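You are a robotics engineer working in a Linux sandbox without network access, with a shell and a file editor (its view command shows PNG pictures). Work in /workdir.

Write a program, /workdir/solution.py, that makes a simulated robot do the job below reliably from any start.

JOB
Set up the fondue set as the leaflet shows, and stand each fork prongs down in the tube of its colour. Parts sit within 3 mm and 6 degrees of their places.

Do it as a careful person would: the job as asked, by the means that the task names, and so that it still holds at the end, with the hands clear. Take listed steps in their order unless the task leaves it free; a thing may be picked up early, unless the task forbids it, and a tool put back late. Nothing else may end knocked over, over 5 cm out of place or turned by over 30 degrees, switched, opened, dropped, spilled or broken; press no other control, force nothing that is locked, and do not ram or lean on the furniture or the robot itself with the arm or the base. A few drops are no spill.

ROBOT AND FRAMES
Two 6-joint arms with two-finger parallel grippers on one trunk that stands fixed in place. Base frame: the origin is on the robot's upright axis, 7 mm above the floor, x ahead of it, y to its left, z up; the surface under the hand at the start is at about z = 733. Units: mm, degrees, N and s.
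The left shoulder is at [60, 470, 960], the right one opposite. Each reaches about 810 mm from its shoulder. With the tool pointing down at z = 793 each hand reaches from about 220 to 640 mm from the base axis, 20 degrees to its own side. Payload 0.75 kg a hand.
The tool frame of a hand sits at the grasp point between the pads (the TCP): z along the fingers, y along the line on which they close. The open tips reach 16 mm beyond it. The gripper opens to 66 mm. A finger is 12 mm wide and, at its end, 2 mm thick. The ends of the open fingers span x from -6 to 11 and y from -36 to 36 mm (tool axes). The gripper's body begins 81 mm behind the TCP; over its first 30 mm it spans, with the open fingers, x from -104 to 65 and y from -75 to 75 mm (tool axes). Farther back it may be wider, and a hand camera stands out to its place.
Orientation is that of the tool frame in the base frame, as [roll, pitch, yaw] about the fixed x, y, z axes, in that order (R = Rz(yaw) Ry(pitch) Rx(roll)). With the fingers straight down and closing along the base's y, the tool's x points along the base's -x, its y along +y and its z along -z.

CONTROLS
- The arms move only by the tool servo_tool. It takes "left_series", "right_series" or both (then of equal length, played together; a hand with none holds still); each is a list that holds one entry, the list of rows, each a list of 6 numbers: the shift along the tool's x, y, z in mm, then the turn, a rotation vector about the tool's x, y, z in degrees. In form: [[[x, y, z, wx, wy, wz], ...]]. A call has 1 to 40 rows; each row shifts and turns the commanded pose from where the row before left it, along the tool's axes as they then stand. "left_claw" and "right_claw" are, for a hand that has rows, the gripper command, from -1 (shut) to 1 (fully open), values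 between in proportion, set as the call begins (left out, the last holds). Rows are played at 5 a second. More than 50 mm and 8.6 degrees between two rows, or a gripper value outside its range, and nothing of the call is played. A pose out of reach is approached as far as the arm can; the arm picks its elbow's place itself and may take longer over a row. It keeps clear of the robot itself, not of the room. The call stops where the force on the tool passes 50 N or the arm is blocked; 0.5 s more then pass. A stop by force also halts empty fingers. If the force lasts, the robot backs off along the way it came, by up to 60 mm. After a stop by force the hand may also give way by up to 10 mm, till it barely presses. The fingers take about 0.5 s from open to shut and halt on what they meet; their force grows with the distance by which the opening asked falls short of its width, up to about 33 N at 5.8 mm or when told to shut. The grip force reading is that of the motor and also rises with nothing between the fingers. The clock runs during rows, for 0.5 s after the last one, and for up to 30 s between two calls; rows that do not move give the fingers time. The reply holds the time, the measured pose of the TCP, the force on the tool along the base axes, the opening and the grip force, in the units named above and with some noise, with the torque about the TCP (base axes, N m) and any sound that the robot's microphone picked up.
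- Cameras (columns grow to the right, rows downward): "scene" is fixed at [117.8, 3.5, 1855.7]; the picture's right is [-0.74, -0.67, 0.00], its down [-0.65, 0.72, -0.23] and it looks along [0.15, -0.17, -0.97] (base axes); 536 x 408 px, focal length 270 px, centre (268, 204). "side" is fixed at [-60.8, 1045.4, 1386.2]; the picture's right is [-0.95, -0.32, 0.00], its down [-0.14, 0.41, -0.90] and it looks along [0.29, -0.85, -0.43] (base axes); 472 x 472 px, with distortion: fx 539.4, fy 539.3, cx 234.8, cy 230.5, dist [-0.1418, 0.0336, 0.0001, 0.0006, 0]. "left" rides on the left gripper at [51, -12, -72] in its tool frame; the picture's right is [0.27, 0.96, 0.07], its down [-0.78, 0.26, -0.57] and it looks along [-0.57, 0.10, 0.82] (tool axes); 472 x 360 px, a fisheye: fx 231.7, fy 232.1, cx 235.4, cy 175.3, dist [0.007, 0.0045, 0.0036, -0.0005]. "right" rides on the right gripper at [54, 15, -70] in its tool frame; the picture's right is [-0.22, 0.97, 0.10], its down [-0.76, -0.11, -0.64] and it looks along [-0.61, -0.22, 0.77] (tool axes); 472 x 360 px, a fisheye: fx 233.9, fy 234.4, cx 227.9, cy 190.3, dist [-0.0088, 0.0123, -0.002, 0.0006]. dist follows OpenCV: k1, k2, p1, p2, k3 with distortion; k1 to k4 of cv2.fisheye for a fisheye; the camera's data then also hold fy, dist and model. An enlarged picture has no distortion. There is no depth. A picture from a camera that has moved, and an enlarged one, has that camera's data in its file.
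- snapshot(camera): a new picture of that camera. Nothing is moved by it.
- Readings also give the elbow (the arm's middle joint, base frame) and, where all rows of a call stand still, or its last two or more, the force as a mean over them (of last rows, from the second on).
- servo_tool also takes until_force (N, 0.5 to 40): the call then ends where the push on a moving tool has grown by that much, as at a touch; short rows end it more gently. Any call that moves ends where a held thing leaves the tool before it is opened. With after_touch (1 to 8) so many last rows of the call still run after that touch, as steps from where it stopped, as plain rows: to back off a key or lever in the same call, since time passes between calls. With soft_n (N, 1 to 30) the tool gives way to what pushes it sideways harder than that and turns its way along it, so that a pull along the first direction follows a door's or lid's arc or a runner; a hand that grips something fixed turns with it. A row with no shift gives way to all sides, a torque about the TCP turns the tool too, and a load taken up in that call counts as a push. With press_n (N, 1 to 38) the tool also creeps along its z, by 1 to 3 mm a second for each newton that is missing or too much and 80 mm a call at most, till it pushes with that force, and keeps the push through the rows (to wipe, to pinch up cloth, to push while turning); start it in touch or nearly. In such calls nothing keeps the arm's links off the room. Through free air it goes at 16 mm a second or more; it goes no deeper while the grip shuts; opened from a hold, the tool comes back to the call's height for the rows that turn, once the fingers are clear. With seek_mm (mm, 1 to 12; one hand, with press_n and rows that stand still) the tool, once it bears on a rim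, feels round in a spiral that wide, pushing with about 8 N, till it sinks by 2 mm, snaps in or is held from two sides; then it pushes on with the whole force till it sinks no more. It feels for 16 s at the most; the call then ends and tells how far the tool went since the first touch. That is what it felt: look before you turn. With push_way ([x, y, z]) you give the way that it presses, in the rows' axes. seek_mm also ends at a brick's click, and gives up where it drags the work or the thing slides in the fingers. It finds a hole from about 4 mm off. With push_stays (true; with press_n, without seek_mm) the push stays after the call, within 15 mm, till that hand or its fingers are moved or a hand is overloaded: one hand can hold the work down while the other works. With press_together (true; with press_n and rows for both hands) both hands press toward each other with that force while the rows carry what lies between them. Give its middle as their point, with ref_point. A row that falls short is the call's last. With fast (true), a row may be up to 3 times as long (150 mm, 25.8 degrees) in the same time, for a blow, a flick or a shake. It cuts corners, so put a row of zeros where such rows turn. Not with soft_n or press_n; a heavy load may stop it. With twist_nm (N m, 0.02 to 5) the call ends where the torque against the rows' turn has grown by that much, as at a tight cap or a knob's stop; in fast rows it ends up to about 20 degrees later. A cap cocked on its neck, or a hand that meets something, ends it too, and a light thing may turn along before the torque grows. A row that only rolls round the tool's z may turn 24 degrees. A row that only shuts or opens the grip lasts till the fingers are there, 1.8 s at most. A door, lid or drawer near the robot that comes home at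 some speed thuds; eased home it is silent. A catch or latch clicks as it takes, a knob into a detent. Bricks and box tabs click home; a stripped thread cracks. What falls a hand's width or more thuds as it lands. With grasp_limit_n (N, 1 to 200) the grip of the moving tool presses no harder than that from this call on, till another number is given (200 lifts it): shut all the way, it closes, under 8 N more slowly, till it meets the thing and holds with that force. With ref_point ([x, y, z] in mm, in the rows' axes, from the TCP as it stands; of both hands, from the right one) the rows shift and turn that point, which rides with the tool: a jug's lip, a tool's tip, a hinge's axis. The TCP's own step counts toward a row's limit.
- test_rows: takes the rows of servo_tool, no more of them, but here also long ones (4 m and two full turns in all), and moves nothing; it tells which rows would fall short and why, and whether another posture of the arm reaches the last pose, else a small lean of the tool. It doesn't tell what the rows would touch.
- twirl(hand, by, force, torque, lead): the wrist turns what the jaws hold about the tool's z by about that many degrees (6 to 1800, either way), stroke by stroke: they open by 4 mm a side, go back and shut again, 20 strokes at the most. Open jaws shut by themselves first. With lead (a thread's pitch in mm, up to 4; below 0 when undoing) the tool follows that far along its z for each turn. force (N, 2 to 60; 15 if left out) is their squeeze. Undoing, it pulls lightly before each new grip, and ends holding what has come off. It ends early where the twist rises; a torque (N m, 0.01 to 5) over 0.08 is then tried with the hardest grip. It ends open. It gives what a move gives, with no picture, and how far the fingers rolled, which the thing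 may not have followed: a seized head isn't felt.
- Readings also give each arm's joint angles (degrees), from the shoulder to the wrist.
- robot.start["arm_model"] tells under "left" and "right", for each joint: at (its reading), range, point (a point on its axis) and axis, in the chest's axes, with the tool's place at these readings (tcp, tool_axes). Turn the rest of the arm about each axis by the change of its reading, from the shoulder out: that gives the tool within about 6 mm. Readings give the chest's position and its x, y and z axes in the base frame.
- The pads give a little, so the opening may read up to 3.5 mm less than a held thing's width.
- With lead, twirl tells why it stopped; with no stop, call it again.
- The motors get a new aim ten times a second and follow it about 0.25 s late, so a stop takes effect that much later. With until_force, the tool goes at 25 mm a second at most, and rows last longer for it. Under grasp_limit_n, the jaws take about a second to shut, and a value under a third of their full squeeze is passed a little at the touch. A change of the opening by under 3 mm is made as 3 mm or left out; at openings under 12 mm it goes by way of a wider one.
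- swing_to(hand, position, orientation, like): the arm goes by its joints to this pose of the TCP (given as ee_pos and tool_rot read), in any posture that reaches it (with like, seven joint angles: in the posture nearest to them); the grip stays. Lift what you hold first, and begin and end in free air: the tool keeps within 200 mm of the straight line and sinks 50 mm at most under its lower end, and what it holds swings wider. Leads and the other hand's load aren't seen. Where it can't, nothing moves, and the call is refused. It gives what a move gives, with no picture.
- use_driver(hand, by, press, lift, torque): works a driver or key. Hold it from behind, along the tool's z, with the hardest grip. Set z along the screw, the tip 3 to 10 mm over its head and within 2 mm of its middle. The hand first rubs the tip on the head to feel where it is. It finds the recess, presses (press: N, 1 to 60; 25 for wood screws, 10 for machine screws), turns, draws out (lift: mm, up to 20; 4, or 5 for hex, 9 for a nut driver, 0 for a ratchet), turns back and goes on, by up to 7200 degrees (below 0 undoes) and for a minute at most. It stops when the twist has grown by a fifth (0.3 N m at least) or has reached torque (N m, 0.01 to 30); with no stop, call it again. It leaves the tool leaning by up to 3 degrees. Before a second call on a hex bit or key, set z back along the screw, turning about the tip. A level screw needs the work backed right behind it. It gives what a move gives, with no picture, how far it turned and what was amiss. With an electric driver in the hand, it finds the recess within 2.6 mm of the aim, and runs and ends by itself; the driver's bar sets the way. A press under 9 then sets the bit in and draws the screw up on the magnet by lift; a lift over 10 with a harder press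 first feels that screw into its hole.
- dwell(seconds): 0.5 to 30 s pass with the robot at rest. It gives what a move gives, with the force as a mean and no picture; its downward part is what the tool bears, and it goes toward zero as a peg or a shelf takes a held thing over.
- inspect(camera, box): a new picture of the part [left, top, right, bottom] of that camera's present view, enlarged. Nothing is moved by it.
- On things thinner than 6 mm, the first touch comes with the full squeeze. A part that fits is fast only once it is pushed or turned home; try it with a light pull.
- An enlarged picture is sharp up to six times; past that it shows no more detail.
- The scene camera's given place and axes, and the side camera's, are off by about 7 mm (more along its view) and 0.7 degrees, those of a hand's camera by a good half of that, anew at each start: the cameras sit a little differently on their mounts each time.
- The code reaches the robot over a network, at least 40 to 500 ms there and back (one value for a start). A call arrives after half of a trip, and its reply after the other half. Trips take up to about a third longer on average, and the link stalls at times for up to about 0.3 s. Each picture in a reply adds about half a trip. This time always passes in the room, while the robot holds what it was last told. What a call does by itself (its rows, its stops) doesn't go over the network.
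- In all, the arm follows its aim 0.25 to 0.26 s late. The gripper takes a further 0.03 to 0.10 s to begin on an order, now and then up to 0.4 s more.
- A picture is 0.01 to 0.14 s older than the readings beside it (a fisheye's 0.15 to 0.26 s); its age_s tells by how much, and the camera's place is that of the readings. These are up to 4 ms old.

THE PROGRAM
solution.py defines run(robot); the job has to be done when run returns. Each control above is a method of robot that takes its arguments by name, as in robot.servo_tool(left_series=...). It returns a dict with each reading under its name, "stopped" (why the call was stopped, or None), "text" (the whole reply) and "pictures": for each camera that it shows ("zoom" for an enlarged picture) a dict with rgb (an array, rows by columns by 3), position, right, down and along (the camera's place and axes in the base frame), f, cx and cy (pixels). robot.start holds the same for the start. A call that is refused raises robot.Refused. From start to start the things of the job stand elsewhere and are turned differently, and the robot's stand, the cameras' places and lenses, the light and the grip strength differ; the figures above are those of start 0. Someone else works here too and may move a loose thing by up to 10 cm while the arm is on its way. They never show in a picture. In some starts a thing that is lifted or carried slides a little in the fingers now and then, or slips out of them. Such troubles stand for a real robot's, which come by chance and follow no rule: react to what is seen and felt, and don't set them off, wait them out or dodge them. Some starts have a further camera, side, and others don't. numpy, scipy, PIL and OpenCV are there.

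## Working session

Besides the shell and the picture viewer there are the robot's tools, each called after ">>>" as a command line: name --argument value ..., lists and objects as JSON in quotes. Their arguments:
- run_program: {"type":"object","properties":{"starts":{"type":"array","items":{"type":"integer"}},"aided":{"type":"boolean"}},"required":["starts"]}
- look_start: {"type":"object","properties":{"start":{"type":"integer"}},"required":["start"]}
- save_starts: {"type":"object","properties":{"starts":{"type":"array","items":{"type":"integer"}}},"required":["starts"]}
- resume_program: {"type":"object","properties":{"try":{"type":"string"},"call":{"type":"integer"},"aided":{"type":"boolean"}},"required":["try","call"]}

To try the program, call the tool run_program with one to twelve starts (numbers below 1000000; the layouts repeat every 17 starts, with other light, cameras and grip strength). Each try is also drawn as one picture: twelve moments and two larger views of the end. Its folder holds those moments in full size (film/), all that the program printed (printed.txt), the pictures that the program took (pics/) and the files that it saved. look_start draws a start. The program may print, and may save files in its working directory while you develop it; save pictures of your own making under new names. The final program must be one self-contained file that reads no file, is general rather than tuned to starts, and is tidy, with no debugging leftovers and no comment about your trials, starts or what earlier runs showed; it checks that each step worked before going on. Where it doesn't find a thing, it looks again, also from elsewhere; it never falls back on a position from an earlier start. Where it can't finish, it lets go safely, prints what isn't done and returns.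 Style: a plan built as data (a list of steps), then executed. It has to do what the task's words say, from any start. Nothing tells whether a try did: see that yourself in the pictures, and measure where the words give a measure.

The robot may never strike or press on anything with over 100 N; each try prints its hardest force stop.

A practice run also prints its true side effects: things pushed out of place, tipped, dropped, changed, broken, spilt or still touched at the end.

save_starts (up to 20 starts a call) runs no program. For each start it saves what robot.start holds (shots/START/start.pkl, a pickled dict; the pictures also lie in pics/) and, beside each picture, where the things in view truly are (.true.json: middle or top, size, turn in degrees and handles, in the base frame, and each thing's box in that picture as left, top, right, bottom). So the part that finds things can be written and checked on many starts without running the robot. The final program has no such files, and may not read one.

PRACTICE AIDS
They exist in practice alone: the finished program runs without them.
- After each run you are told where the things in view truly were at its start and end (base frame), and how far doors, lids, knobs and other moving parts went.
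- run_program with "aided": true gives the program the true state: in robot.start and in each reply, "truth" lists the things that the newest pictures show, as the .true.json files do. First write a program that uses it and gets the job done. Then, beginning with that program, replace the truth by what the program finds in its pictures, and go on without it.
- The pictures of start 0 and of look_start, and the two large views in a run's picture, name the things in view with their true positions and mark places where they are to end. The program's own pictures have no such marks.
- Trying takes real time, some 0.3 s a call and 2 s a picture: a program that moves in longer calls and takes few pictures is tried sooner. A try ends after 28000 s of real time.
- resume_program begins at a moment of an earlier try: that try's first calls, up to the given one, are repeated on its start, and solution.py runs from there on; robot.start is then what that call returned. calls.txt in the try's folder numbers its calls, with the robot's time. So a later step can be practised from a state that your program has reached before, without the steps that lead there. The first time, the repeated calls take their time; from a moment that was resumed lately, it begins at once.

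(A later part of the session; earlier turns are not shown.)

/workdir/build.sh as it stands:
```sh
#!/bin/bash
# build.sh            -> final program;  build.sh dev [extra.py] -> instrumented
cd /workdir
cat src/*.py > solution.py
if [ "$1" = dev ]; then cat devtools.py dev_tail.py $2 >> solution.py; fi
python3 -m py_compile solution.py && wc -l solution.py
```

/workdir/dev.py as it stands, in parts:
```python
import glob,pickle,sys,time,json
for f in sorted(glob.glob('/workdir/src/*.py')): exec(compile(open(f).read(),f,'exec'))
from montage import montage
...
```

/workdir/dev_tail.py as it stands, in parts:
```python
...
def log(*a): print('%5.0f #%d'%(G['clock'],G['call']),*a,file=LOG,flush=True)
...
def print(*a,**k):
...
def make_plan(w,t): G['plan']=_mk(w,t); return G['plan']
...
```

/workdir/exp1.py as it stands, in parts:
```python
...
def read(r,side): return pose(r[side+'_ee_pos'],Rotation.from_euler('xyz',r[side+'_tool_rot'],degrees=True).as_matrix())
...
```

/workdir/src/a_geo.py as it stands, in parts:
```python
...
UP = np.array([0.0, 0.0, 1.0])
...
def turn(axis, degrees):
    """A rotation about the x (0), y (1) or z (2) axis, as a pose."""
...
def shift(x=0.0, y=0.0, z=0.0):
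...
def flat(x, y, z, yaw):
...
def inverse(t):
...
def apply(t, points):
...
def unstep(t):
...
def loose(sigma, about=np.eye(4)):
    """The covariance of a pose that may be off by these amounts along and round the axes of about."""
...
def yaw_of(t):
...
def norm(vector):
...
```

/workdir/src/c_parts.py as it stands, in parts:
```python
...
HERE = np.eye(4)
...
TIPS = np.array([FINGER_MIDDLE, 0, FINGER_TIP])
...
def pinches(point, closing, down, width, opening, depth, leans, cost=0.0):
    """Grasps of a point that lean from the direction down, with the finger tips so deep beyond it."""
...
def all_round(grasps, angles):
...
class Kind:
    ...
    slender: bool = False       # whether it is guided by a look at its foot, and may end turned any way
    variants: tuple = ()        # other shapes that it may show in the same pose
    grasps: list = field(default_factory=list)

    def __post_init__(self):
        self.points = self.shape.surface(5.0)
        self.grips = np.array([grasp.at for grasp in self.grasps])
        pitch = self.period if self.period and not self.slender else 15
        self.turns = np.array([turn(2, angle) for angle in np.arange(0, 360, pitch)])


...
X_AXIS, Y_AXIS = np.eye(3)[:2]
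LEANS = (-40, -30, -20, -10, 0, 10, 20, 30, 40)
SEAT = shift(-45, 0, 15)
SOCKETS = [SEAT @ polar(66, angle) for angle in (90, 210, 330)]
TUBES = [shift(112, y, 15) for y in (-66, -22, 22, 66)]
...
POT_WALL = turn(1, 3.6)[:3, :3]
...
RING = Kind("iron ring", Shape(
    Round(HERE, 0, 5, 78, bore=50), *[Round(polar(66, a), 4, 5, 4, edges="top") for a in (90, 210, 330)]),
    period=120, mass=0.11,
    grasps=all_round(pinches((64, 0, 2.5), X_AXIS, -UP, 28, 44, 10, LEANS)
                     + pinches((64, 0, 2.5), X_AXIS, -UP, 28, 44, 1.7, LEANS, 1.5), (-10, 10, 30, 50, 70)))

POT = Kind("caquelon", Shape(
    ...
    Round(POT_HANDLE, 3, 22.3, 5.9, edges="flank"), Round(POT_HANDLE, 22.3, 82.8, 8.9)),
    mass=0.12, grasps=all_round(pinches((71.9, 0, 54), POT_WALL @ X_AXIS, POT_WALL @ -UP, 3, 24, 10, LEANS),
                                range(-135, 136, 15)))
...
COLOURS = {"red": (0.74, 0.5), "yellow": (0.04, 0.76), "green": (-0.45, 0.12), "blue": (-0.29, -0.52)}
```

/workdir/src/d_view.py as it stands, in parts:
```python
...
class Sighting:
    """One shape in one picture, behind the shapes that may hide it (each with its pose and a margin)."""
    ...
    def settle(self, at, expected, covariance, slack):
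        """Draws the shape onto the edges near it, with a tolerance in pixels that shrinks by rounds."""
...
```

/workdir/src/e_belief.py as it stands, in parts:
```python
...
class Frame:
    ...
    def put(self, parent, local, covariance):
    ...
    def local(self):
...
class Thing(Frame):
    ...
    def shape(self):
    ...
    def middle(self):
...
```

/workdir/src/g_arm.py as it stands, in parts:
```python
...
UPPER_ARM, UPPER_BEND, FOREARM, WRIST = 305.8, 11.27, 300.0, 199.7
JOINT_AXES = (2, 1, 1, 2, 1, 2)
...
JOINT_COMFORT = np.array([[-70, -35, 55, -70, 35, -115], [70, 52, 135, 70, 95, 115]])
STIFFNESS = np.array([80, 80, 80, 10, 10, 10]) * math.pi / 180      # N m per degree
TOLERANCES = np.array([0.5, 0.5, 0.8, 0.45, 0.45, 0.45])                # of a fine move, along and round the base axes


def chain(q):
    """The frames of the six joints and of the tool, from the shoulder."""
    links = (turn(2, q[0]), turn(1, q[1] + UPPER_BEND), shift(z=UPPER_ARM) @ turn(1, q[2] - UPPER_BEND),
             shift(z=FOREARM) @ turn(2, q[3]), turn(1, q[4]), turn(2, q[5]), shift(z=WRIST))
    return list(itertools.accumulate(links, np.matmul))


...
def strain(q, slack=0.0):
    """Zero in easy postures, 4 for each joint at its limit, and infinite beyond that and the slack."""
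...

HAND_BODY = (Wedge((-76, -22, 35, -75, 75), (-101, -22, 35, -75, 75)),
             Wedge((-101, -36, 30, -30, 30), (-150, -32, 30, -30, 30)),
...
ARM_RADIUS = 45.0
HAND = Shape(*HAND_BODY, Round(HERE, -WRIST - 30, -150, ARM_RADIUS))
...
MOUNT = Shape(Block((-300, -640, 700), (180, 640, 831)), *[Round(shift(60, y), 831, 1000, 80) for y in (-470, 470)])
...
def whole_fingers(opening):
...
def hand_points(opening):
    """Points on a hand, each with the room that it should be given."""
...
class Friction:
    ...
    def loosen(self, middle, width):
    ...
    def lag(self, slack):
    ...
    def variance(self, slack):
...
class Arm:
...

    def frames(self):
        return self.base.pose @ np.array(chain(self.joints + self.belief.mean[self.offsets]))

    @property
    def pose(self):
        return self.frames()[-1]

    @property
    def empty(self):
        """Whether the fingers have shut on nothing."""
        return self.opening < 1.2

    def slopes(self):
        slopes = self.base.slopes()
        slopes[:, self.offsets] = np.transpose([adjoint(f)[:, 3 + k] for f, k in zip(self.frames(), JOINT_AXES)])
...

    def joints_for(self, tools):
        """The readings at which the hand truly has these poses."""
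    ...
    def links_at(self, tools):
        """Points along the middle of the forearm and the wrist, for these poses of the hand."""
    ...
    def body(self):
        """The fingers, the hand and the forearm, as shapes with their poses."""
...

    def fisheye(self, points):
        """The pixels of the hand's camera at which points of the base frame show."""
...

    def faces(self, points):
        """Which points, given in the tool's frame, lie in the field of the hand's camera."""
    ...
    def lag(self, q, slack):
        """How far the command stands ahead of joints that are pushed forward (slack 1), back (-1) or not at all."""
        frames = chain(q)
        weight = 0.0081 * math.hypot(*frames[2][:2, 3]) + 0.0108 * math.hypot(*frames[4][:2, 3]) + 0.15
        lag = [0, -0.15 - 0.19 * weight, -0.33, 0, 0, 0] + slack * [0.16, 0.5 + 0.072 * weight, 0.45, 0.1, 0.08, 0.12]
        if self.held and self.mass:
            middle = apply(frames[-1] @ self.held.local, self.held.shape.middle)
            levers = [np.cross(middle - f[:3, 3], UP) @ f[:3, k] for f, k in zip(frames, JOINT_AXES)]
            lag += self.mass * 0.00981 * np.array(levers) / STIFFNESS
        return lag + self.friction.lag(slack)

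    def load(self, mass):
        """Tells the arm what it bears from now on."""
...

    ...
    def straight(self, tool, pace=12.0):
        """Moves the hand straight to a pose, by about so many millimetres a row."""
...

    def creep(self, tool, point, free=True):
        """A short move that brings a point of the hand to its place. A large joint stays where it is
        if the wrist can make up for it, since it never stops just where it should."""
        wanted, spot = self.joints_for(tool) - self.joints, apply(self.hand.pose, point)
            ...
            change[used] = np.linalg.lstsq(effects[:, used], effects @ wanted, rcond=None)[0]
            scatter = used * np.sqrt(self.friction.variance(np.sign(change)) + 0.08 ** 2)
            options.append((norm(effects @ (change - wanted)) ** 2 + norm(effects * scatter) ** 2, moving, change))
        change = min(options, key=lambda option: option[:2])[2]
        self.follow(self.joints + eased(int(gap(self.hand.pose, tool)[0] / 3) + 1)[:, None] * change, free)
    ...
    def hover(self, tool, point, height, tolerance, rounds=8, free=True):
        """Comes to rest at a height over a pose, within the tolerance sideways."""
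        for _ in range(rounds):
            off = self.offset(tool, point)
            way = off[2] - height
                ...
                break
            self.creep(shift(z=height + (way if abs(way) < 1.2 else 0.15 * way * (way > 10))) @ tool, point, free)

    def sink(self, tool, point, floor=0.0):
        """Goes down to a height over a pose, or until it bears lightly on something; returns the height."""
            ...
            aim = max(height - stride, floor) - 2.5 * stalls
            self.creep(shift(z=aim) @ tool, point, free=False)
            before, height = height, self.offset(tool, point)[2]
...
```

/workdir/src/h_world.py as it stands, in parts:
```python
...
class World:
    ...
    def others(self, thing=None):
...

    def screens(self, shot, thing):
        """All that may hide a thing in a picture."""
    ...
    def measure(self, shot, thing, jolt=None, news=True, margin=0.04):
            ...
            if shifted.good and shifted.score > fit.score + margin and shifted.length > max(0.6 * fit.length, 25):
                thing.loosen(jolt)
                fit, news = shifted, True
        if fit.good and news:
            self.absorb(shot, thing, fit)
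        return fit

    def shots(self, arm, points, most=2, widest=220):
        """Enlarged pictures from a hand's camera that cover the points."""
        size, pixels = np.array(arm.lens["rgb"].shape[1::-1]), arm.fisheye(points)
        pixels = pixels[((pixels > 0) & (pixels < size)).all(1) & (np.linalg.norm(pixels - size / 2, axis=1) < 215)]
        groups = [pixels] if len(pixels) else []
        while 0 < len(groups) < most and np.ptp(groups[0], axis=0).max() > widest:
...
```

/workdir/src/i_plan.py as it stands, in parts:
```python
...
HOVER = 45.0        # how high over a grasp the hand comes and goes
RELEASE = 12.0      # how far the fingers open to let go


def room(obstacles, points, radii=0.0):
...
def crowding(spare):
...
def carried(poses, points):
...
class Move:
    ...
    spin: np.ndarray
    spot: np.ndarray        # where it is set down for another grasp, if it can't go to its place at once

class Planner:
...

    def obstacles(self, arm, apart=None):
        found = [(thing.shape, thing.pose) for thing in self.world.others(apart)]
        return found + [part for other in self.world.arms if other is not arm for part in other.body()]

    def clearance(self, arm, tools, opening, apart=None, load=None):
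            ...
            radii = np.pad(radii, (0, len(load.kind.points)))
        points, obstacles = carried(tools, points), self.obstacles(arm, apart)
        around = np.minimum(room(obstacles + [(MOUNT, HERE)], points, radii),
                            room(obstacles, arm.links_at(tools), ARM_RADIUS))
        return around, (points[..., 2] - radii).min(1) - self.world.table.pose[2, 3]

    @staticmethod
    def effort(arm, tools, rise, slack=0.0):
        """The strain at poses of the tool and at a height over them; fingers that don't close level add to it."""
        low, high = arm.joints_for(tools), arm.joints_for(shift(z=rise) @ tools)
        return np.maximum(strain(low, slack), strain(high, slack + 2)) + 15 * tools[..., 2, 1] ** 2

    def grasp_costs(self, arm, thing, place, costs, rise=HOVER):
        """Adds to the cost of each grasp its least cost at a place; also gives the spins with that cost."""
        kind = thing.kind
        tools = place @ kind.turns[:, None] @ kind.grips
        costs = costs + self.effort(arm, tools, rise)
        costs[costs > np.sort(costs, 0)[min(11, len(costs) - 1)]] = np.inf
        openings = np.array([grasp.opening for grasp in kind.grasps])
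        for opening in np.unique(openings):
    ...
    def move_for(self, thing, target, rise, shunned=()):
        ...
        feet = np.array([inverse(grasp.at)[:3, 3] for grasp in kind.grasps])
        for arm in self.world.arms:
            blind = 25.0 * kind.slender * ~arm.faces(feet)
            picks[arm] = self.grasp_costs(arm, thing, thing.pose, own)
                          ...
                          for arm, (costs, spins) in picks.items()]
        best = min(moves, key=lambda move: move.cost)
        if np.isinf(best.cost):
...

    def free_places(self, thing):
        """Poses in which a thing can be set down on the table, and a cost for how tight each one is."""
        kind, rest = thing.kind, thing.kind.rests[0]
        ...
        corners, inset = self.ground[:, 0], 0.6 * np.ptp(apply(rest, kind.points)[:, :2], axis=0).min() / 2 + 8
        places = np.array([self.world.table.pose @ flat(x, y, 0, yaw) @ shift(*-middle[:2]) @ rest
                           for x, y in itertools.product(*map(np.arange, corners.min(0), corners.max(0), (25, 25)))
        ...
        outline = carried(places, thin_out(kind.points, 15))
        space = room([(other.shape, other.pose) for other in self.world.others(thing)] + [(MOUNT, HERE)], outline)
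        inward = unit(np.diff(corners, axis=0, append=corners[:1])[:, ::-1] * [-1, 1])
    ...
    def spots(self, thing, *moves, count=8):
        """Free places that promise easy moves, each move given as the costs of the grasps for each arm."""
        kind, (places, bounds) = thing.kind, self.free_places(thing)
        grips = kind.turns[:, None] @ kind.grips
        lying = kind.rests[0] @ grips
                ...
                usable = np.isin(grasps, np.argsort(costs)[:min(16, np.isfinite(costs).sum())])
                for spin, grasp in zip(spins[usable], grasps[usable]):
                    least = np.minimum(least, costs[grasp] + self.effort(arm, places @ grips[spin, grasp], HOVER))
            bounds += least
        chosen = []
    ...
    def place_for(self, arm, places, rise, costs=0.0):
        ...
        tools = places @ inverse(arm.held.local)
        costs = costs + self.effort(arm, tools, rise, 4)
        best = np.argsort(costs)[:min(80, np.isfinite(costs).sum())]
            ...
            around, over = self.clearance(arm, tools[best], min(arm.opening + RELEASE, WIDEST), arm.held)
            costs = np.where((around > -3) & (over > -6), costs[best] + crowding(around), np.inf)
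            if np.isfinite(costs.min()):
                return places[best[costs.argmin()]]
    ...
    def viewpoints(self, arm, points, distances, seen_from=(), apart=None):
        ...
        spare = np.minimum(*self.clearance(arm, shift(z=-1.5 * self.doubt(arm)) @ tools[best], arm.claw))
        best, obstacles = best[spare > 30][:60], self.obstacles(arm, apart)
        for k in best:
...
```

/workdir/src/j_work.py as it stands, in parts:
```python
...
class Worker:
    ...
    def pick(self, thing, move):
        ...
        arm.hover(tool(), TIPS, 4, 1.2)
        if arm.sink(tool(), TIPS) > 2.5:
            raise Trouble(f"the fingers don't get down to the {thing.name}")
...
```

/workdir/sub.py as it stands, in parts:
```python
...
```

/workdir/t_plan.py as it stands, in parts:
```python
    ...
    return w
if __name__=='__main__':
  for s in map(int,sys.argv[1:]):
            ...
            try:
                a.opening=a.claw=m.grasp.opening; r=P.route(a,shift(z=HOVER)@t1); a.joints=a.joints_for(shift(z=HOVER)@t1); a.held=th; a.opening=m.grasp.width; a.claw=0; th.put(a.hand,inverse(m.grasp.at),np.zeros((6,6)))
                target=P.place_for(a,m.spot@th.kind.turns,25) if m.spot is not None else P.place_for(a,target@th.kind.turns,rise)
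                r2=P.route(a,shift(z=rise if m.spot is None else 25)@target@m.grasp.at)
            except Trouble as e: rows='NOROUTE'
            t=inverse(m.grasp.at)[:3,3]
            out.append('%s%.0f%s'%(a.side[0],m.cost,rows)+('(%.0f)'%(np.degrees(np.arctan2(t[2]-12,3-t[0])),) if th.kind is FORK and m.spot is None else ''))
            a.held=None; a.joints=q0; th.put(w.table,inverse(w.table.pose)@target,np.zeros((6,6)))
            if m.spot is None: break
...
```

```bash
cd /workdir && grep -n "SEEN" src/*.py | head -3; cat > /tmp/e1.py <<'EOF'
import sys; sys.path.insert(0,'/workdir')
from sub import *
P='/workdir/src/g_arm.py'
sub(P,('''STIFFNESS = np.array([80, 80, 80, 10, 10, 10]) * math.pi / 180      # N m per degree
TOLERANCES = np.array([0.5, 0.5, 0.8, 0.45, 0.45, 0.45])                # of a fine move, along and round the base axes
''','''TOLERANCES = np.array([0.5, 0.5, 0.8, 0.45, 0.45, 0.45])    # of a fine move, along and round the base axes

# By how many degrees the joints trail their commands.
DROOP = np.array([0, -0.11, 0, 0, 0, 0])
FRICTION = np.array([0.2, 0.51, 0.28, 0.1, 0.15, 0.15])
SAG = np.array([0, 0.145, 0.073, 0.55, 0.3, 0])             # for each N m of the arm's own weight
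COMPLIANCE = np.array([0.7, 0.68, 0.5, 2.0, 0.6, 9.2])      # for each N m of a load
'''),
('''HAND_BODY = (Wedge''','''def burden(q):
    """Zero until the arm stretches so far that its shoulder has little strength left for a load."""
    elbow = UPPER_ARM * np.sin(np.radians(q[..., 1] + UPPER_BEND))
    wrist = elbow + FOREARM * np.sin(np.radians(q[..., 1] + q[..., 2]))
    return np.maximum(0.0081 * elbow + 0.0108 * wrist - 7, 0) ** 2


def torques(frames, point, mass, joints=6):
    """The torques with which the first joints bear a mass at a point."""
    levers = (np.cross(point - frames[:6, :3, 3], UP) * frames[range(6), :3, JOINT_AXES]).sum(1)
    return 0.00981 * mass * levers * (np.arange(6) < joints)


HAND_BODY = (Wedge'''),
('''    return list(itertools.accumulate(links, np.matmul))''','''    return np.array(list(itertools.accumulate(links, np.matmul)))'''),
('''self.base.pose @ np.array(chain(self.joints + self.belief.mean[self.offsets]))''','''self.base.pose @ chain(self.joints + self.belief.mean[self.offsets])'''),
('''    def slopes(self):
        slopes = self.base''','''    @property
    def pace(self):
        """The millimetres that it travels in a row."""
        return 36 * self.haste / (1 + 0.3 * bool(self.held) + 5 * self.mass)

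    def slopes(self):
        slopes = self.base'''))
between(P,'''        frames = chain(q)
        weight''','''    def load(''','''        frames = chain(q)
        elbow, wrist, tool = frames[2, :3, 3], frames[4, :3, 3], frames[-1]
        own = (torques(frames, elbow / 2, 0.8, 2) + torques(frames, (elbow + wrist) / 2, 1.1, 3)
               + torques(frames, wrist + 90 * tool[:3, 2], 1.0))
        load = torques(frames, apply(tool @ self.held.local, self.held.shape.middle), self.mass) if self.held else 0
        friction = FRICTION + 0.07 * abs(own) + 0.3 * COMPLIANCE * abs(load)
        return DROOP + SAG * own + COMPLIANCE * load + slack * friction + self.friction.lag(slack)

''')
sub(P,('''    def creep(self, tool, point, free=True):
        """A short move that brings a point of the hand to its place. A large joint stays where it is
        if the wrist can make up for it, since it never stops just where it should."""''',
'''    def creep(self, tool, point, prices, free):
        """A short move that brings a point of the hand to its place. The three large joints never stop
        just where they should, so each one moves only if that is worth its price."""'''),
('''            scatter = used * np.sqrt(self.friction.variance(np.sign(change)) + 0.08 ** 2)
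            options.append((norm(effects @ (change - wanted)) ** 2 + norm(effects * scatter) ** 2, moving, change))
''','''            options.append((norm(effects @ (change - wanted)) ** 2 + np.dot(moving, prices), moving, change))
'''),
('''        for _ in range(rounds):
            off = self.offset''','''        for prices in np.outer(1.3 ** np.arange(rounds), (1.8, 1.0, 3.0)):
            off = self.offset'''),
('''            self.creep(shift(z=height + (way if abs(way) < 1.2 else 0.15 * way * (way > 10))) @ tool, point, free)
''','''            short = way if abs(way) < 1.2 else 0.15 * way * (way > 10)
            self.creep(shift(z=height + short) @ tool, point, prices, free)
'''),
('''self.creep(shift(z=aim) @ tool, point, free=False)''','''self.creep(shift(z=aim) @ tool, point, (9, 0, 18), False)'''))

P='/workdir/src/c_parts.py'
sub(P,('''    variants: tuple = ()        # other''','''    handed: bool = False        # whether it changes hands in the air, since it grips badly off a bare table
    variants: tuple = ()        # other'''),
('''        self.grips = np.array([grasp.at for grasp in self.grasps])
''','''        self.sole = 0.85 * self.points[self.points[:, 2] < 0.5]
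        self.grips = np.array([grasp.at for grasp in self.grasps])
        self.has_handle = self.period == 360 and bool(self.grasps)
'''),
('''    period=120, mass=0.11,
    grasps=all_round(pinches((64, 0, 2.5), X_AXIS, -UP, 28, 44, 10, LEANS)
                     + pinches((64, 0, 2.5), X_AXIS, -UP, 28, 44, 1.7, LEANS, 1.5), (-10, 10, 30, 50, 70)))
''','''    period=120, mass=0.13, handed=True,
    grasps=all_round([grasp for depth, cost in ((7.5, 0), (4.3, 1), (2.7, 3))
                      for grasp in pinches((64, 0, 2.5), X_AXIS, -UP, 28.5, 44, depth, FAR_LEANS, cost)],
                     (-10, 10, 30, 50, 70)))
'''),
('''LEANS = (-40, -30, -20, -10, 0, 10, 20, 30, 40)
''','''LEANS = (-40, -30, -20, -10, 0, 10, 20, 30, 40)
FAR_LEANS = (-47, -38, -27, -14, 0, 14, 27, 38, 47)
'''),
('''    mass=0.12, grasps=all_round(pinches((71.9, 0, 54), POT_WALL @ X_AXIS, POT_WALL @ -UP, 3, 24, 10, LEANS),''',
'''    mass=0.17, grasps=all_round(pinches((71.9, 0, 54), POT_WALL @ X_AXIS, POT_WALL @ -UP, 3, 24, 10, FAR_LEANS),'''))

P='/workdir/src/h_world.py'
sub(P,('''                thing.loosen(jolt)
                fit, news = shifted, True
''','''                thing.loosen(jolt)
                fit, news, covariance = shifted, True, covariance + jolt
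        if fit.good and thing.kind.has_handle:
            # A round body fits however it is turned, so its handle is sought to both sides.
            sighting, twist = Sighting(shot.image, thing.shape, screens), loose((0, 0, 0, 0, 0, 8))
            turned = max((sighting.settle(fit.at @ turn(2, angle), expected, covariance + twist, 2.5)
                          for angle in (-12, -8, -4, 4, 8, 12)), key=lambda fit: fit.score)
            if (turned.score - fit.score) * fit.length > 15 and turned.length > fit.length - 15:
                thing.loosen(twist)
                fit, news = turned, True
'''),
('''    def screens(self, shot, thing):''','''    def other_arm(self, arm):
        return next(other for other in self.arms if other is not arm)

    def screens(self, shot, thing):'''))
EOF
python3 /tmp/e1.py; grep -n "def surface" -A12 src/b_shape.py | head -60
```

```text
src/d_view.py:73:SEEN = 0.38         # the share of its edges by which a thing counts as seen
src/d_view.py:131:        return self.score > SEEN
137:    def surface(self, spacing):
138-        found = []
139-        for face in ((0, 1, 5, 4), (1, 2, 6, 5), (2, 3, 7, 6), (3, 0, 4, 7), (0, 1, 2, 3), (4, 5, 6, 7)):
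140-            a, b, c, d = self.corners[list(face)]
141-            for share in np.linspace(0, 1, round(norm(d - a) / spacing) + 2):
142-                first, last = a + share * (d - a), b + share * (c - b)
143-                found.append(np.linspace(first, last, round(norm(last - first) / spacing) + 2))
144-        return thin_out(np.vstack(found), 0.5 * spacing)
145-
146-
147-def thin_out(points, cell):
148-    return points[np.unique(np.round(points / cell), axis=0, return_index=True)[1]]
149-
--
179:    def surface(self, spacing):
180-        """Points on all edges and flanks."""
181-        eyes = self.middle + 5000 * np.array([[1, 0.1, 0.3], [-0.1, 1, -0.3], [-1, -0.1, -0.3], [0.1, -1, 0.3]])
182-        return thin_out(np.vstack([self.outline(eye, spacing)[0] for eye in eyes]), 0.5 * spacing)
```

```bash
cd /workdir && cat > /tmp/e2.py <<'EOF'
import sys; sys.path.insert(0,'/workdir')
from sub import *
sub('/workdir/src/c_parts.py',('self.points[self.points[:, 2] < 0.5]','self.points[self.points[:, 2] < 1.5]'))
P='/workdir/src/g_arm.py'
sub(P,('''    def fisheye(self, points):''','''    def claim(self):
        """The room that the other arm leaves to this one: with a load, it may still go up or down."""
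        heights = (0,) if not self.held else (-90, -45, 0, 45) if self.held.kind.slender else (0, 45)
        return [(shape, shift(z=z) @ place) for shape, place in self.body() for z in heights]

    @contextlib.contextmanager
    def supposed(self, tool, thing, opening):
        """For planning: as if the hand held the thing at this pose."""
        state = self.joints, self.held, self.opening
        self.joints, self.held, self.opening = self.joints_for(tool), thing, opening
        try:
            yield
        finally:
            self.joints, self.held, self.opening = state

    def fisheye(self, points):'''))
P='/workdir/src/i_plan.py'
sub(P,('''RELEASE = 12.0      # how far the fingers open to let go
''','''RELEASE = 12.0      # how far the fingers open to let go
ELBOW_ROOM = 12.0   # how much more room the other arm is given than things are
'''),
('''    spot: np.ndarray        # where it is set down for another grasp, if it can't go to its place at once''',
'''    spot: np.ndarray        # where it is gripped anew, if it can't go to its place at once'''),
('''    def obstacles(self, arm, apart=None):
        found = [(thing.shape, thing.pose) for thing in self.world.others(apart)]
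        return found + [part for other in self.world.arms if other is not arm for part in other.body()]
''','''    def obstacles(self, apart=None):
        return [(thing.shape, thing.pose) for thing in self.world.others(apart)]
'''),
('''        points, obstacles = carried(tools, points), self.obstacles(arm, apart)
        around = np.minimum(room(obstacles + [(MOUNT, HERE)], points, radii),
                            room(obstacles, arm.links_at(tools), ARM_RADIUS))
''','''        points, links = carried(tools, points), arm.links_at(tools)
        things, other = self.obstacles(apart), self.world.other_arm(arm).claim()
        around = np.min([room(things + [(MOUNT, HERE)], points, radii), room(things, links, ARM_RADIUS),
                         room(other, points, radii + ELBOW_ROOM), room(other, links, ARM_RADIUS + ELBOW_ROOM)], 0)
'''),
('''    def effort(arm, tools, rise, slack=0.0):
        """The strain at poses of the tool and at a height over them; fingers that don't close level add to it."""
        low, high = arm.joints_for(tools), arm.joints_for(shift(z=rise) @ tools)
        return np.maximum(strain(low, slack), strain(high, slack + 2)) + 15 * tools[..., 2, 1] ** 2
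''','''    def effort(arm, tools, rise, mass, slack=0.0):
        """The strain at poses of the tool and at a height over them; fingers that don't close level add to it."""
        low, high = arm.joints_for(tools), arm.joints_for(shift(z=rise) @ tools)
        return (np.maximum(strain(low, slack), strain(high, slack + 2))
                + 38 * mass * burden(low) + 15 * tools[..., 2, 1] ** 2)
'''),
('''    def grasp_costs(self, arm, thing, place, costs, rise=HOVER):
        """Adds to the cost of each grasp its least cost at a place; also gives the spins with that cost."""''',
'''    def grasp_costs(self, arm, thing, place, costs, rise=HOVER, most=800):
        """Adds to the cost of each grasp its least cost at a place; also gives the spins with that cost.
        At most so many poses of the hand are checked for room."""'''),
('''        costs = costs + self.effort(arm, tools, rise)
        costs[costs > np.sort(costs, 0)[min(11, len(costs) - 1)]] = np.inf
''','''        costs = costs + self.effort(arm, tools, rise, kind.mass)
        costs[costs > np.sort(costs, 0)[:12][-1]] = np.inf
        costs[costs > np.sort(costs, None)[:most][-1]] = np.inf
'''),
('''costs[grasp] + self.effort(arm, places @ grips[spin, grasp], HOVER))''','''costs[grasp] + efforts)'''),
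('''                for spin, grasp in zip(spins[usable], grasps[usable]):
''','''                for spin, grasp in zip(spins[usable], grasps[usable]):
                    efforts = self.effort(arm, places @ grips[spin, grasp], HOVER, kind.mass)
'''),
('''self.effort(arm, tools, rise, 4)''','''self.effort(arm, tools, rise, arm.held.kind.mass, 4)'''),
('''            costs = np.where((around > -3) & (over > -6), costs[best] + crowding(around), np.inf)
''','''            costs = np.where((around > -3) & (over > -14), costs[best] + crowding(around) - np.minimum(over, 0) / 3,
                             np.inf)
'''),
('''        best, obstacles = best[spare > 30][:60], self.obstacles(arm, apart)''','''        best, obstacles = best[spare > 30][:60], self.obstacles(apart) + self.world.other_arm(arm).body()'''),
('''    def free_places(self, thing):
        """Poses in which a thing can be set down on the table, and a cost for how tight each one is."""''',
'''    def free_places(self, thing, height=0.0):
        """Poses in which a thing has room on the table or at a height over it, and a cost for how tight each one is."""'''),
('''flat(x, y, 0, yaw) @ shift(*-middle[:2])''','''flat(x, y, height, yaw) @ shift(*-middle[:2])'''),
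('''        space = room([(other.shape, other.pose) for other in self.world.others(thing)] + [(MOUNT, HERE)], outline)''',
'''        space = room(self.obstacles(thing) + [(MOUNT, HERE)], outline)'''),
('''thing.kind, self.free_places(thing)
''','''thing.kind, self.free_places(thing, HOVER * thing.kind.handed)
'''))
between(P,'''        for arm in self.world.arms:
            blind =''','''        best = min(moves''','''        free = [arm for arm in self.world.arms if not arm.held]
        for arm in free:
            blind = 25.0 * kind.slender * ~arm.faces(feet)
            picks[arm] = self.grasp_costs(arm, thing, thing.pose, own)
            puts[arm] = self.grasp_costs(arm, thing, target, blind, rise)[0]
            moves.append(self.cheapest(arm, kind, picks[arm][0] + puts[arm], picks[arm][1]))
        if len(free) > 1 and min(move.cost for move in moves) > 6:
            starts, ends = {arm: picks[arm][0] for arm in free}, {arm: 4 + puts[arm] + own for arm in free}
            for spot in self.spots(thing, starts, ends):
                moves += (self.hand_overs if kind.handed else self.stopovers)(thing, spot, picks, ends)
''')
sub(P,('''    @staticmethod
    def cheapest(''','''    def stopovers(self, thing, spot, picks, ends):
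        """For each arm, the best move that sets a thing down at a spot, with the cost of going on from there."""
        onward = min(self.grasp_costs(arm, thing, spot, ends[arm])[0].min() for arm in ends)
        for arm, (costs, spins) in picks.items():
            yield self.cheapest(arm, thing.kind, self.grasp_costs(arm, thing, spot, costs + onward)[0], spins, spot)

    def hand_overs(self, thing, spot, picks, ends):
        """The best moves that hold a thing out at a spot, with the cost of the other hand's going on from there."""
        for arm, (costs, spins) in picks.items():
            taker, (costs, turns) = self.world.other_arm(arm), self.grasp_costs(arm, thing, spot, costs, most=30)
            for k in np.argsort(costs)[:min(3, np.isfinite(costs).sum())]:
                grasp, place = thing.kind.grasps[k], spot @ turns[k]
                with arm.supposed(place @ grasp.at, thing, grasp.opening):
                    onward = self.grasp_costs(taker, thing, place, ends[taker], most=100)[0].min()
                yield Move(costs[k] + onward, arm, grasp, spins[k], place)

    @staticmethod
    def cheapest('''))
EOF
python3 /tmp/e2.py; cat dev.py; python3 - <<'EOF'
import sys; sys.path.insert(0,'/workdir')
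from sub import *
sub('/workdir/t_plan.py',
("""                a.opening=a.claw=m.grasp.opening; r=P.route(a,shift(z=HOVER)@t1); a.joints""","""                a.opening=a.claw=m.grasp.opening; r=P.route(a,shift(z=HOVER)@t1)
                o=w.other_arm(a)
                if o.held:
                    a.joints=a.joints_for(t1); a.held=th; th.put(a.hand,inverse(m.grasp.at),np.zeros((6,6))); o.held=None; o.joints=o.joints_for(shift(z=HOVER)@o.hand.pose); P.route(o,Worker.parking(o)); o.joints=o.joints_for(Worker.parking(o))
                a.joints"""),
("target=P.place_for(a,m.spot@th.kind.turns,25) if","target=m.spot if m.spot is not None and th.kind.handed else P.place_for(a,m.spot@th.kind.turns,25) if"),
("""            a.held=None; a.joints=q0;""","""            if th.kind.mass>.1: out[-1]+='[%.1f %.1f d%d]'%(7+burden(a.joints_for(t1))**.5,7+burden(a.joints_for(target@m.grasp.at))**.5,k//18%3)
            if m.spot is not None and th.kind.handed: a.joints=a.joints_for(target@m.grasp.at); continue
            a.held=None; a.joints=q0;"""))
EOF
./build.sh dev; (timeout 560 python3 t_plan.py 0 1 2 3 4 5 6 7 8 > /tmp/p1.txt 2>&1 &  timeout 560 python3 t_plan.py 9 10 11 12 13 14 15 16 > /tmp/p2.txt 2>&1; wait); cat /tmp/p1.txt /tmp/p2.txt
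```

```text
import glob,pickle,sys,time,json
for f in sorted(glob.glob('/workdir/src/*.py')): exec(compile(open(f).read(),f,'exec'))
from montage import montage
np.set_printoptions(precision=2,suppress=True,linewidth=200)
exec(open('/workdir/devtools.py').read())
2269 solution.py
0 [ 468. -141.] 60  r2 r2 r1 r1 r1 r0 NONE r0[7.0 7.0 d1] l4(25) l1(25) l5(1) l2(-0) t37
1 [549. -80.] -78  r6 r4 r4 r4 r2 r1 l13[7.3 8.3 d0] r1[7.0 7.2 d2] r2(41) l5>r1(16) l5>r0(16) l4>r0(16) t35
2 [560. -86.] -77  r4 r4 r1 r5 r1 r1 l12[7.1 7.0 d0]>r17[7.0 8.1 d0] r1[7.0 7.3 d2] r6(41) r1(25) l4>r0(16) l4>r0(16) t30
3 [547. -91.] 177  r9>r4 r4 l11>r6 r5 r1 r1 NONE r1[7.0 7.2 d2] l1(16) l1(16) l3(8) l7(11) t32
4 [ 515. -206.] -113  r2 r2 r0 r1 r1 r0 l11[7.6 7.2 d0]>r3[7.0 7.0 d0] r5[7.5 7.7 d0] l6>r0(-0) l5>r0(25) l5>r0(16) l4>r0(16) t61
5 [ 527. -100.] -85  r3 r3 l5>r1 r3 r1 r0 l11[7.5 8.1 d1] r5[7.0 7.0 d2]>r1[7.0 7.1 d2] l5>r0(16) l5>r1(16) l5>r0(8) l5>r0(8) t55
6 [547. -30.] -83  r7>l2 r6 r2 r7 r3 r1 l6[7.5 7.7 d0] r10[7.4 7.0 d1]>r4[7.0 7.7 d0] l5>r1(25) l5>r1(25) l5>r1(25) l3(25) t33
7 [ 634. -161.] -107  r12 r6 r7>r2 r6 r4 r1 l20[7.8 7.2 d1]>r7[7.3 7.6 d1] r9[7.0 7.0 d0]>r5[7.0 7.8 d0] l6>r1(33) l7>r2(-0) l7>r1(-0) l5>r1(25) t49
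8 [553. -72.] -84  r7 r4 r2 r6 r2 r1 l8[7.0 8.2 d0] r6[7.1 7.0 d0]>r2[7.0 7.3 d2] l5>r1(25) l5>r1(25) l5>r0(25) l4>r0(16) t24
9 [ 534. -162.] -38  r3 r2 r0 r1 r0 r0 l11[7.7 7.1 d0]>r2[7.0 7.0 d0] r3[7.5 7.4 d0] l6>r2(25) l7>r2(8) l5>r1(16) l4>r0(16) t59
10 [ 589. -117.] -91  r6 r4 r2 r5 r2 r1 l12[7.6 7.1 d0]>r4[7.0 7.4 d0] r16[8.2 7.0 d0]>r2[7.0 7.4 d2] l5>r1(25) l5>r1(16) l5>r0(16) l4>r0(16) t36
11 [603. -80.] -89  r13>l9 r7 r3 r11 r4 r1 l23[7.0 8.5 d1] r11[7.0 7.0 d0]>r6[7.0 7.9 d2] l5>r1(16) l5>r1(25) l5>r1(25) l4>r0(16) t51
12 [ 593. -117.] -89  r6 r4 r1 r7 r2 r1 l11[7.0 7.0 d0]>r6[7.0 7.4 d0] r2[7.0 7.4 d0] l5>r1(25) l5>r0(16) l5>r0(16) l4>r0(16) t47
13 [ 582. -120.] -106  r5 r4 r2 r4 r3 r1 l18[7.6 7.4 d1]>r7[7.6 7.7 d0] r6[7.0 7.0 d0]>r2[7.0 7.4 d1] l5>r1(25) l5>r1(25) l5>r1(25) l5>r0(16) t44
14 [538. -55.] -168  r7 r5 l8>l4 r7 r1 r1 l14[7.0 8.4 d1] r3[7.0 7.6 d2] l4(1) l1(8) l4(-0) l4>r0(16) t34
15 [555. -44.] -91  l3 r6 r7>r1 r8 r4 r1 l7[7.1 8.1 d0] r5[7.0 7.8 d0] l5>r1(16) l5>r1(16) l6>r0(16) l5(16) t27
16 [ 549. -128.] -108  r5 r4 l6>r1 r3 r2 r0 l12[7.4 7.0 d1]>r3[7.0 7.2 d0] r5[7.6 7.6 d2] r4(33) l5>r1(25) l5>r0(16) l5>r0(16) t43
```

```bash
cd /workdir && cat > t_ho.py <<'EOF'
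exec(open('t_plan.py').read().split("if __name__")[0])
for s in map(int,sys.argv[1:]):
    w=world_of(s); P=Planner(w); P.mark_ground(); S=w.slab.pose
    for st in make_plan(w,dict(zip(COLOURS,TUBES))):
        th=next(p for p in st.parts if not p.seated)
        if th is w.ring: break
        th.seated=True; th.put(w.slab,st.place,np.zeros((6,6)))
    t0=time.time(); own=np.array([g.cost for g in RING.grasps]); picks={a:P.grasp_costs(a,th,th.pose,own) for a in w.arms}; puts={a:P.grasp_costs(a,th,S@st.place,0*own,34)[0] for a in w.arms}
    ends={a:4+puts[a]+own for a in w.arms}
    print(s,th.pose[:3,3],(S@st.place)[:3,3],[(a.side,picks[a][0].min().round(1),ends[a].min().round(1),(picks[a][0]+puts[a]).min().round(1)) for a in w.arms].__repr__().replace('np.float64',''))
    for sp in P.spots(th,{a:picks[a][0] for a in w.arms},ends):
        print('   ',sp[:2,3].round(),round(yaw_of(sp)),['%s%.1f'%(m.arm.side[0],m.cost) for m in P.hand_overs(th,sp,picks,ends)],end='')
    print('t',time.time()-t0)
EOF
python3 t_ho.py 0 1 2 3 11 14
```

```text
0 [460. 202. 745.] [ 445.5  -179.97  830.  ] [('right', (inf), (4.0), (inf)), ('left', (0.0), (25.0), (inf))]
    [300.  11.] 20 ['linf', 'linf', 'linf']    [300.  11.] 80 ['linf', 'linf', 'linf']    [300. -14.] 60 ['linf', 'linf', 'linf']    [300. -39.] 80 ['linf', 'linf', 'linf']    [300. -39.] 20 ['linf', 'linf', 'linf']    [325. -14.] 100 ['linf', 'linf', 'linf']    [325. -14.] 0 ['linf', 'linf', 'linf']    [350.  11.] 40 ['linf', 'linf', 'linf']t 5.5999085903167725
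1 [573. 199. 750.] [539.64 -35.98 835.  ] [('right', (inf), (5.7), (inf)), ('left', (1.5), (9.8), (12.9))]
    [346.  63.] 60 ['linf', 'linf', 'linf']    [371.  38.] 80 ['linf', 'linf', 'linf']    [396.  63.] 60 ['linf', 'linf', 'linf']    [346. 113.] 60 ['linf', 'linf', 'linf']    [371.  13.] 60 ['linf', 'linf', 'l18.2']    [371.  38.] 20 ['linf', 'linf', 'linf']    [346.  88.] 80 ['linf', 'linf', 'linf']    [371.  88.] 40 ['linf', 'linf', 'l12.9']t 4.409534215927124
2 [544. 170. 745.] [549.88 -42.15 830.  ] [('right', (inf), (5.8), (inf)), ('left', (0.6), (11.6), (14.3))]
    [350.  37.] 40 ['l14.4', 'l15.0', 'linf']    [350. -13.] 40 ['l12.0', 'l12.6', 'linf']    [375.  62.] 60 ['l17.2', 'linf', 'linf']    [350.  12.] 80 ['linf', 'linf', 'l17.8']    [375.  12.] 60 ['l14.8', 'linf', 'linf']    [350.  37.] 100 ['linf', 'linf', 'linf']    [350.  62.] 80 ['linf', 'linf', 'linf']    [350. -38.] 80 ['l14.9', 'l15.4', 'linf']t 4.309651136398315
3 [542. 241. 744.] [591.94 -93.36 829.  ] [('right', (inf), (6.1), (inf)), ('left', (0.1), (inf), (inf))]
    [315.  47.] 100 ['linf', 'linf', 'linf']    [365.  72.] 80 ['linf', 'linf', 'linf']    [315.  -3.] 0 ['linf', 'linf', 'linf']    [315.  -3.] 100 ['linf', 'linf', 'linf']    [315.  72.] 80 ['linf', 'linf', 'linf']    [315.  47.] 40 ['linf', 'linf', 'linf']    [315.  22.] 80 ['linf', 'linf', 'linf']    [340.  72.] 60 ['linf', 'linf', 'linf']t 3.7854557037353516
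11 [548. 250. 750.] [602.21 -35.01 835.  ] [('right', (inf), (9.4), (inf)), ('left', (0.1), (17.9), (22.6))]
    [329.  26.] 80 ['linf', 'linf', 'linf']    [379.  26.] 60 ['linf', 'linf', 'linf']    [354.  76.] 60 ['linf', 'linf', 'linf']    [329.   1.] 100 ['linf', 'linf', 'linf']    [329.  76.] 80 ['linf', 'linf', 'linf']    [354.  26.] 20 ['linf', 'linf', 'linf']    [329.  51.] 40 ['linf', 'linf', 'linf']    [404.  26.] 20 ['linf', 'linf', 'linf']t 3.8919484615325928
14 [502. 176. 752.] [582.02 -45.64 837.  ] [('right', (inf), (8.5), (inf)), ('left', (0.4), (16.7), (14.4))]
    [310.  68.] 100 ['linf', 'linf', 'linf']    [310.  43.] 80 ['linf', 'linf', 'linf']    [285.  18.] 60 ['linf', 'linf', 'linf']    [310.  43.] 20 ['linf', 'linf', 'linf']    [360.  93.] 100 ['linf', 'linf', 'linf']    [310.  18.] 100 ['linf', 'linf', 'linf']    [335.  68.] 0 ['linf', 'linf', 'linf']    [285.  93.] 20 ['linf', 'linf', 'linf']t 4.175671815872192
```

```bash
cd /workdir && cat > /tmp/pair.py <<'EOF'
exec(open('dev.py').read())
pts,rad=hand_points(44)
def g(ang,lean,sg): return all_round(pinches((64,0,2.5),X_AXIS,-UP,28,44,7.5,(lean,)),(ang,))[sg].at
angs=range(60,301,20)
print('lean_g lean_t sg | angle',list(angs))
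for lg in(-47,-27,0,27,47):
  A=g(0,lg,0); obs=[(s,shift(z=z)@A) for s in(whole_fingers(44),HAND) for z in(0,45,-45)]
  print('giver',lg,'back dir',(-A[:3,2]).round(2))
  for sg in(0,1):
    for lt in(-47,-27,0,27,47):
        T=np.array([g(a,lt,sg) for a in angs]); r=room(obs,carried(T,pts),rad)
        if r.max()>12: print('  ',lg,lt,sg,' '.join('%3.0f'%v if v>5 else '  .' for v in r))
EOF
python3 /tmp/pair.py; python3 - <<'EOF'
import sys; sys.path.insert(0,'/workdir')
import truth
for s in range(17):
    T=truth.things(s); print(s,[(t['name'].split()[-1],[round(v) for v in t['centre'][:2]]) for t in T if t['name'].split()[-1] in('block','rest','slab')],end='; ')
EOF
```

```text
lean_g lean_t sg | angle [60, 80, 100, 120, 140, 160, 180, 200, 220, 240, 260, 280, 300]
giver -47 back dir [-0.    0.73  0.68]
   -47 -47 0   .   .   .   6  15  25  35  30  22   7   .   .   .
   -47 -27 0   .   .   .   .   .   .  19  10   .   .   .   .   .
   -47 27 0   .   .   .   .   .   .   .   .   .   9  15  10   .
   -47 47 0   .   .   .   .   .   .   .   .   .  14  22  27  20
   -47 -47 1   .   .   .   .   .   .   .   .   .  18  27  14   6
   -47 -27 1   .   .   .   .   .   .   .   .   .  12  17   6   .
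   -47 27 1   .   .   .   .   .  11  17  10   .   .   .   .   .
   -47 47 1   .   .   .  13  21  29  29  25  16   .   .   .   .
giver -27 back dir [-0.    0.45  0.89]
   -27 -47 0   .   .   .   .   .  11  18   .   .   .   .   .   .
   -27 47 0   .   .   .   .   .   .   .   .   .  13  19  23   .
   -27 -47 1   .   .   .   .   .   .   .   .   .  14  19   9   .
   -27 47 1   .   .   .   7  10  12  19   .   .   .   .   .   .
giver 0 back dir [-0. -0.  1.]
giver 27 back dir [-0.   -0.45  0.89]
   27 -47 0   .  12  15  10   .   .   .   .   .   .   .   .   .
   27 47 0   .   .   .   .   .   9  16  10  10   7   .   .   .
   27 -47 1   .   .   .   .   6  13  14   9   .   .   .   .   .
   27 47 1  13  21  15   9   .   .   .   .   .   .   .   .   .
giver 47 back dir [-0.   -0.73  0.68]
   47 -47 0  20  28  27  18   .   .   .   .   .   .   .   .   .
   47 -27 0   7  21  13   7   .   .   .   .   .   .   .   .   .
   47 27 0   .   .   .   .   9  13  17   7   .   .   .   .   .
   47 47 0   .   .   .  12  27  30  36  27  19  13   .   .   .
   47 -47 1   .   .   .  12  28  30  28  19  12   .   .   .   .
   47 -27 1   .   .   .   .  10  15  19   .   .   .   .   .   .
   47 27 1  15  20  14   9   .   .   .   .   .   .   .   .   .
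   47 47 1  20  26  22  14   .   .   .   .   .   .   .   .   .
0 [('slab', [468, -141]), ('rest', [464, 201]), ('block', [243, -489])]; 1 [('slab', [549, -80]), ('block', [376, -445]), ('rest', [576, 196])]; 2 [('slab', [560, -86]), ('block', [425, -447]), ('rest', [541, 173])]; 3 [('slab', [547, -91]), ('rest', [538, 238]), ('block', [276, -338])]; 4 [('slab', [515, -206]), ('block', [292, -489]), ('rest', [562, 105])]; 5 [('slab', [527, -100]), ('rest', [559, 224]), ('block', [327, -375])]; 6 [('slab', [547, -30]), ('rest', [602, 244]), ('block', [464, -413])]; 7 [('slab', [634, -161]), ('block', [421, -418])]; 8 [('slab', [553, -72]), ('block', [340, -431])]; 9 [('slab', [534, -162]), ('rest', [572, 72]), ('block', [289, -475])]; 10 [('slab', [589, -117]), ('block', [468, -444])]; 11 [('slab', [603, -80]), ('rest', [551, 252]), ('block', [389, -393])]; 12 [('slab', [593, -117]), ('block', [363, -509]), ('rest', [547, 160])]; 13 [('slab', [582, -120]), ('block', [396, -372]), ('rest', [644, 161])]; 14 [('slab', [538, -55]), ('block', [345, -307]), ('rest', [498, 179])]; 15 [('slab', [555, -44]), ('rest', [572, 286]), ('block', [407, -381])]; 16 [('slab', [549, -128]), ('rest', [620, 176]), ('block', [332, -419])]; 
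```

```bash
cd /workdir && cat > x_ring2.py <<'EOF'
def experiment(robot):
    k=Worker(robot); w=k.world; k.prepare(); a=w.arms[1]; r=w.ring; P=k.planner
    rng=np.random.default_rng(int(abs(robot.start['left_ee_pos'][0]*1000+robot.start['left_ee_pos'][1]*10)))
    RING.handed=False
    own=np.array([g.cost for g in RING.grasps]); picks={a:P.grasp_costs(a,r,r.pose,own)}
    pl,c=P.free_places(r); home=pl[np.argmin(c+np.linalg.norm(pl[:,:2,3]-[320,0],axis=1)/40)]
    m=P.cheapest(a,RING,picks[a][0]+P.effort(a,home@RING.turns[:,None]@RING.grips,HOVER,.13).min(0),picks[a][1])
    k.pick(r,m); k.set_down(a,home@RING.turns); k.park(a); a=w.arms[0]
    def cycle():
        for _ in range(3000):
            ang=rng.uniform(0,360); lean=rng.choice([-40,-25,-12,0,0,12,25,40]); depth=rng.choice([2.7,4,5.5]); sg=rng.integers(2)
            g=all_round(pinches((64,0,2.5),X_AXIS,-UP,28,44,depth,(lean,)),(ang,))[sg]; t=(r.pose@g.at)[None]
            if k.planner.effort(a,t,HOVER,.13)[0]>4: continue
            ar,ov=k.planner.clearance(a,t,44,r)
            if ar[0]>2: break
        g.width=28.5
        log('G ang %.0f lean %d depth %.1f sg %d'%(ang,lean,depth,sg))
        k.pick(r,Move(0,a,g,HERE,None)); l0=r.local.copy()
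        log('G1',a.opening,unstep(l0@g.at))
        p=a.hand.pose.copy()
        a.straight(shift(0,-60,10)@p,26); a.straight(p,26); k.look_in_hand(a)
        log('G2',a.opening,unstep(r.local@g.at))
        k.set_down(a,(home@turn(2,yaw_of(inverse(home)@r.pose)))[None])
    for i in range(14):
        if not r.located: break
        try: cycle()
        except Trouble:
            attempt(k,k.recover); attempt(k,k.look_over)
EOF
python3 - <<'EOF'
import sys; sys.path.insert(0,'/workdir')
from sub import *
sub('/workdir/src/j_work.py',('if arm.sink(tool(), TIPS) > 2.5:','if arm.sink(tool(), TIPS) > 5.5:'))
EOF
./build.sh dev x_ring2.py; sed -i 's/if arm.sink(tool(), TIPS) > 5.5:/if arm.sink(tool(), TIPS) > 2.5:/' src/j_work.py
```

```text
2297 solution.py
```

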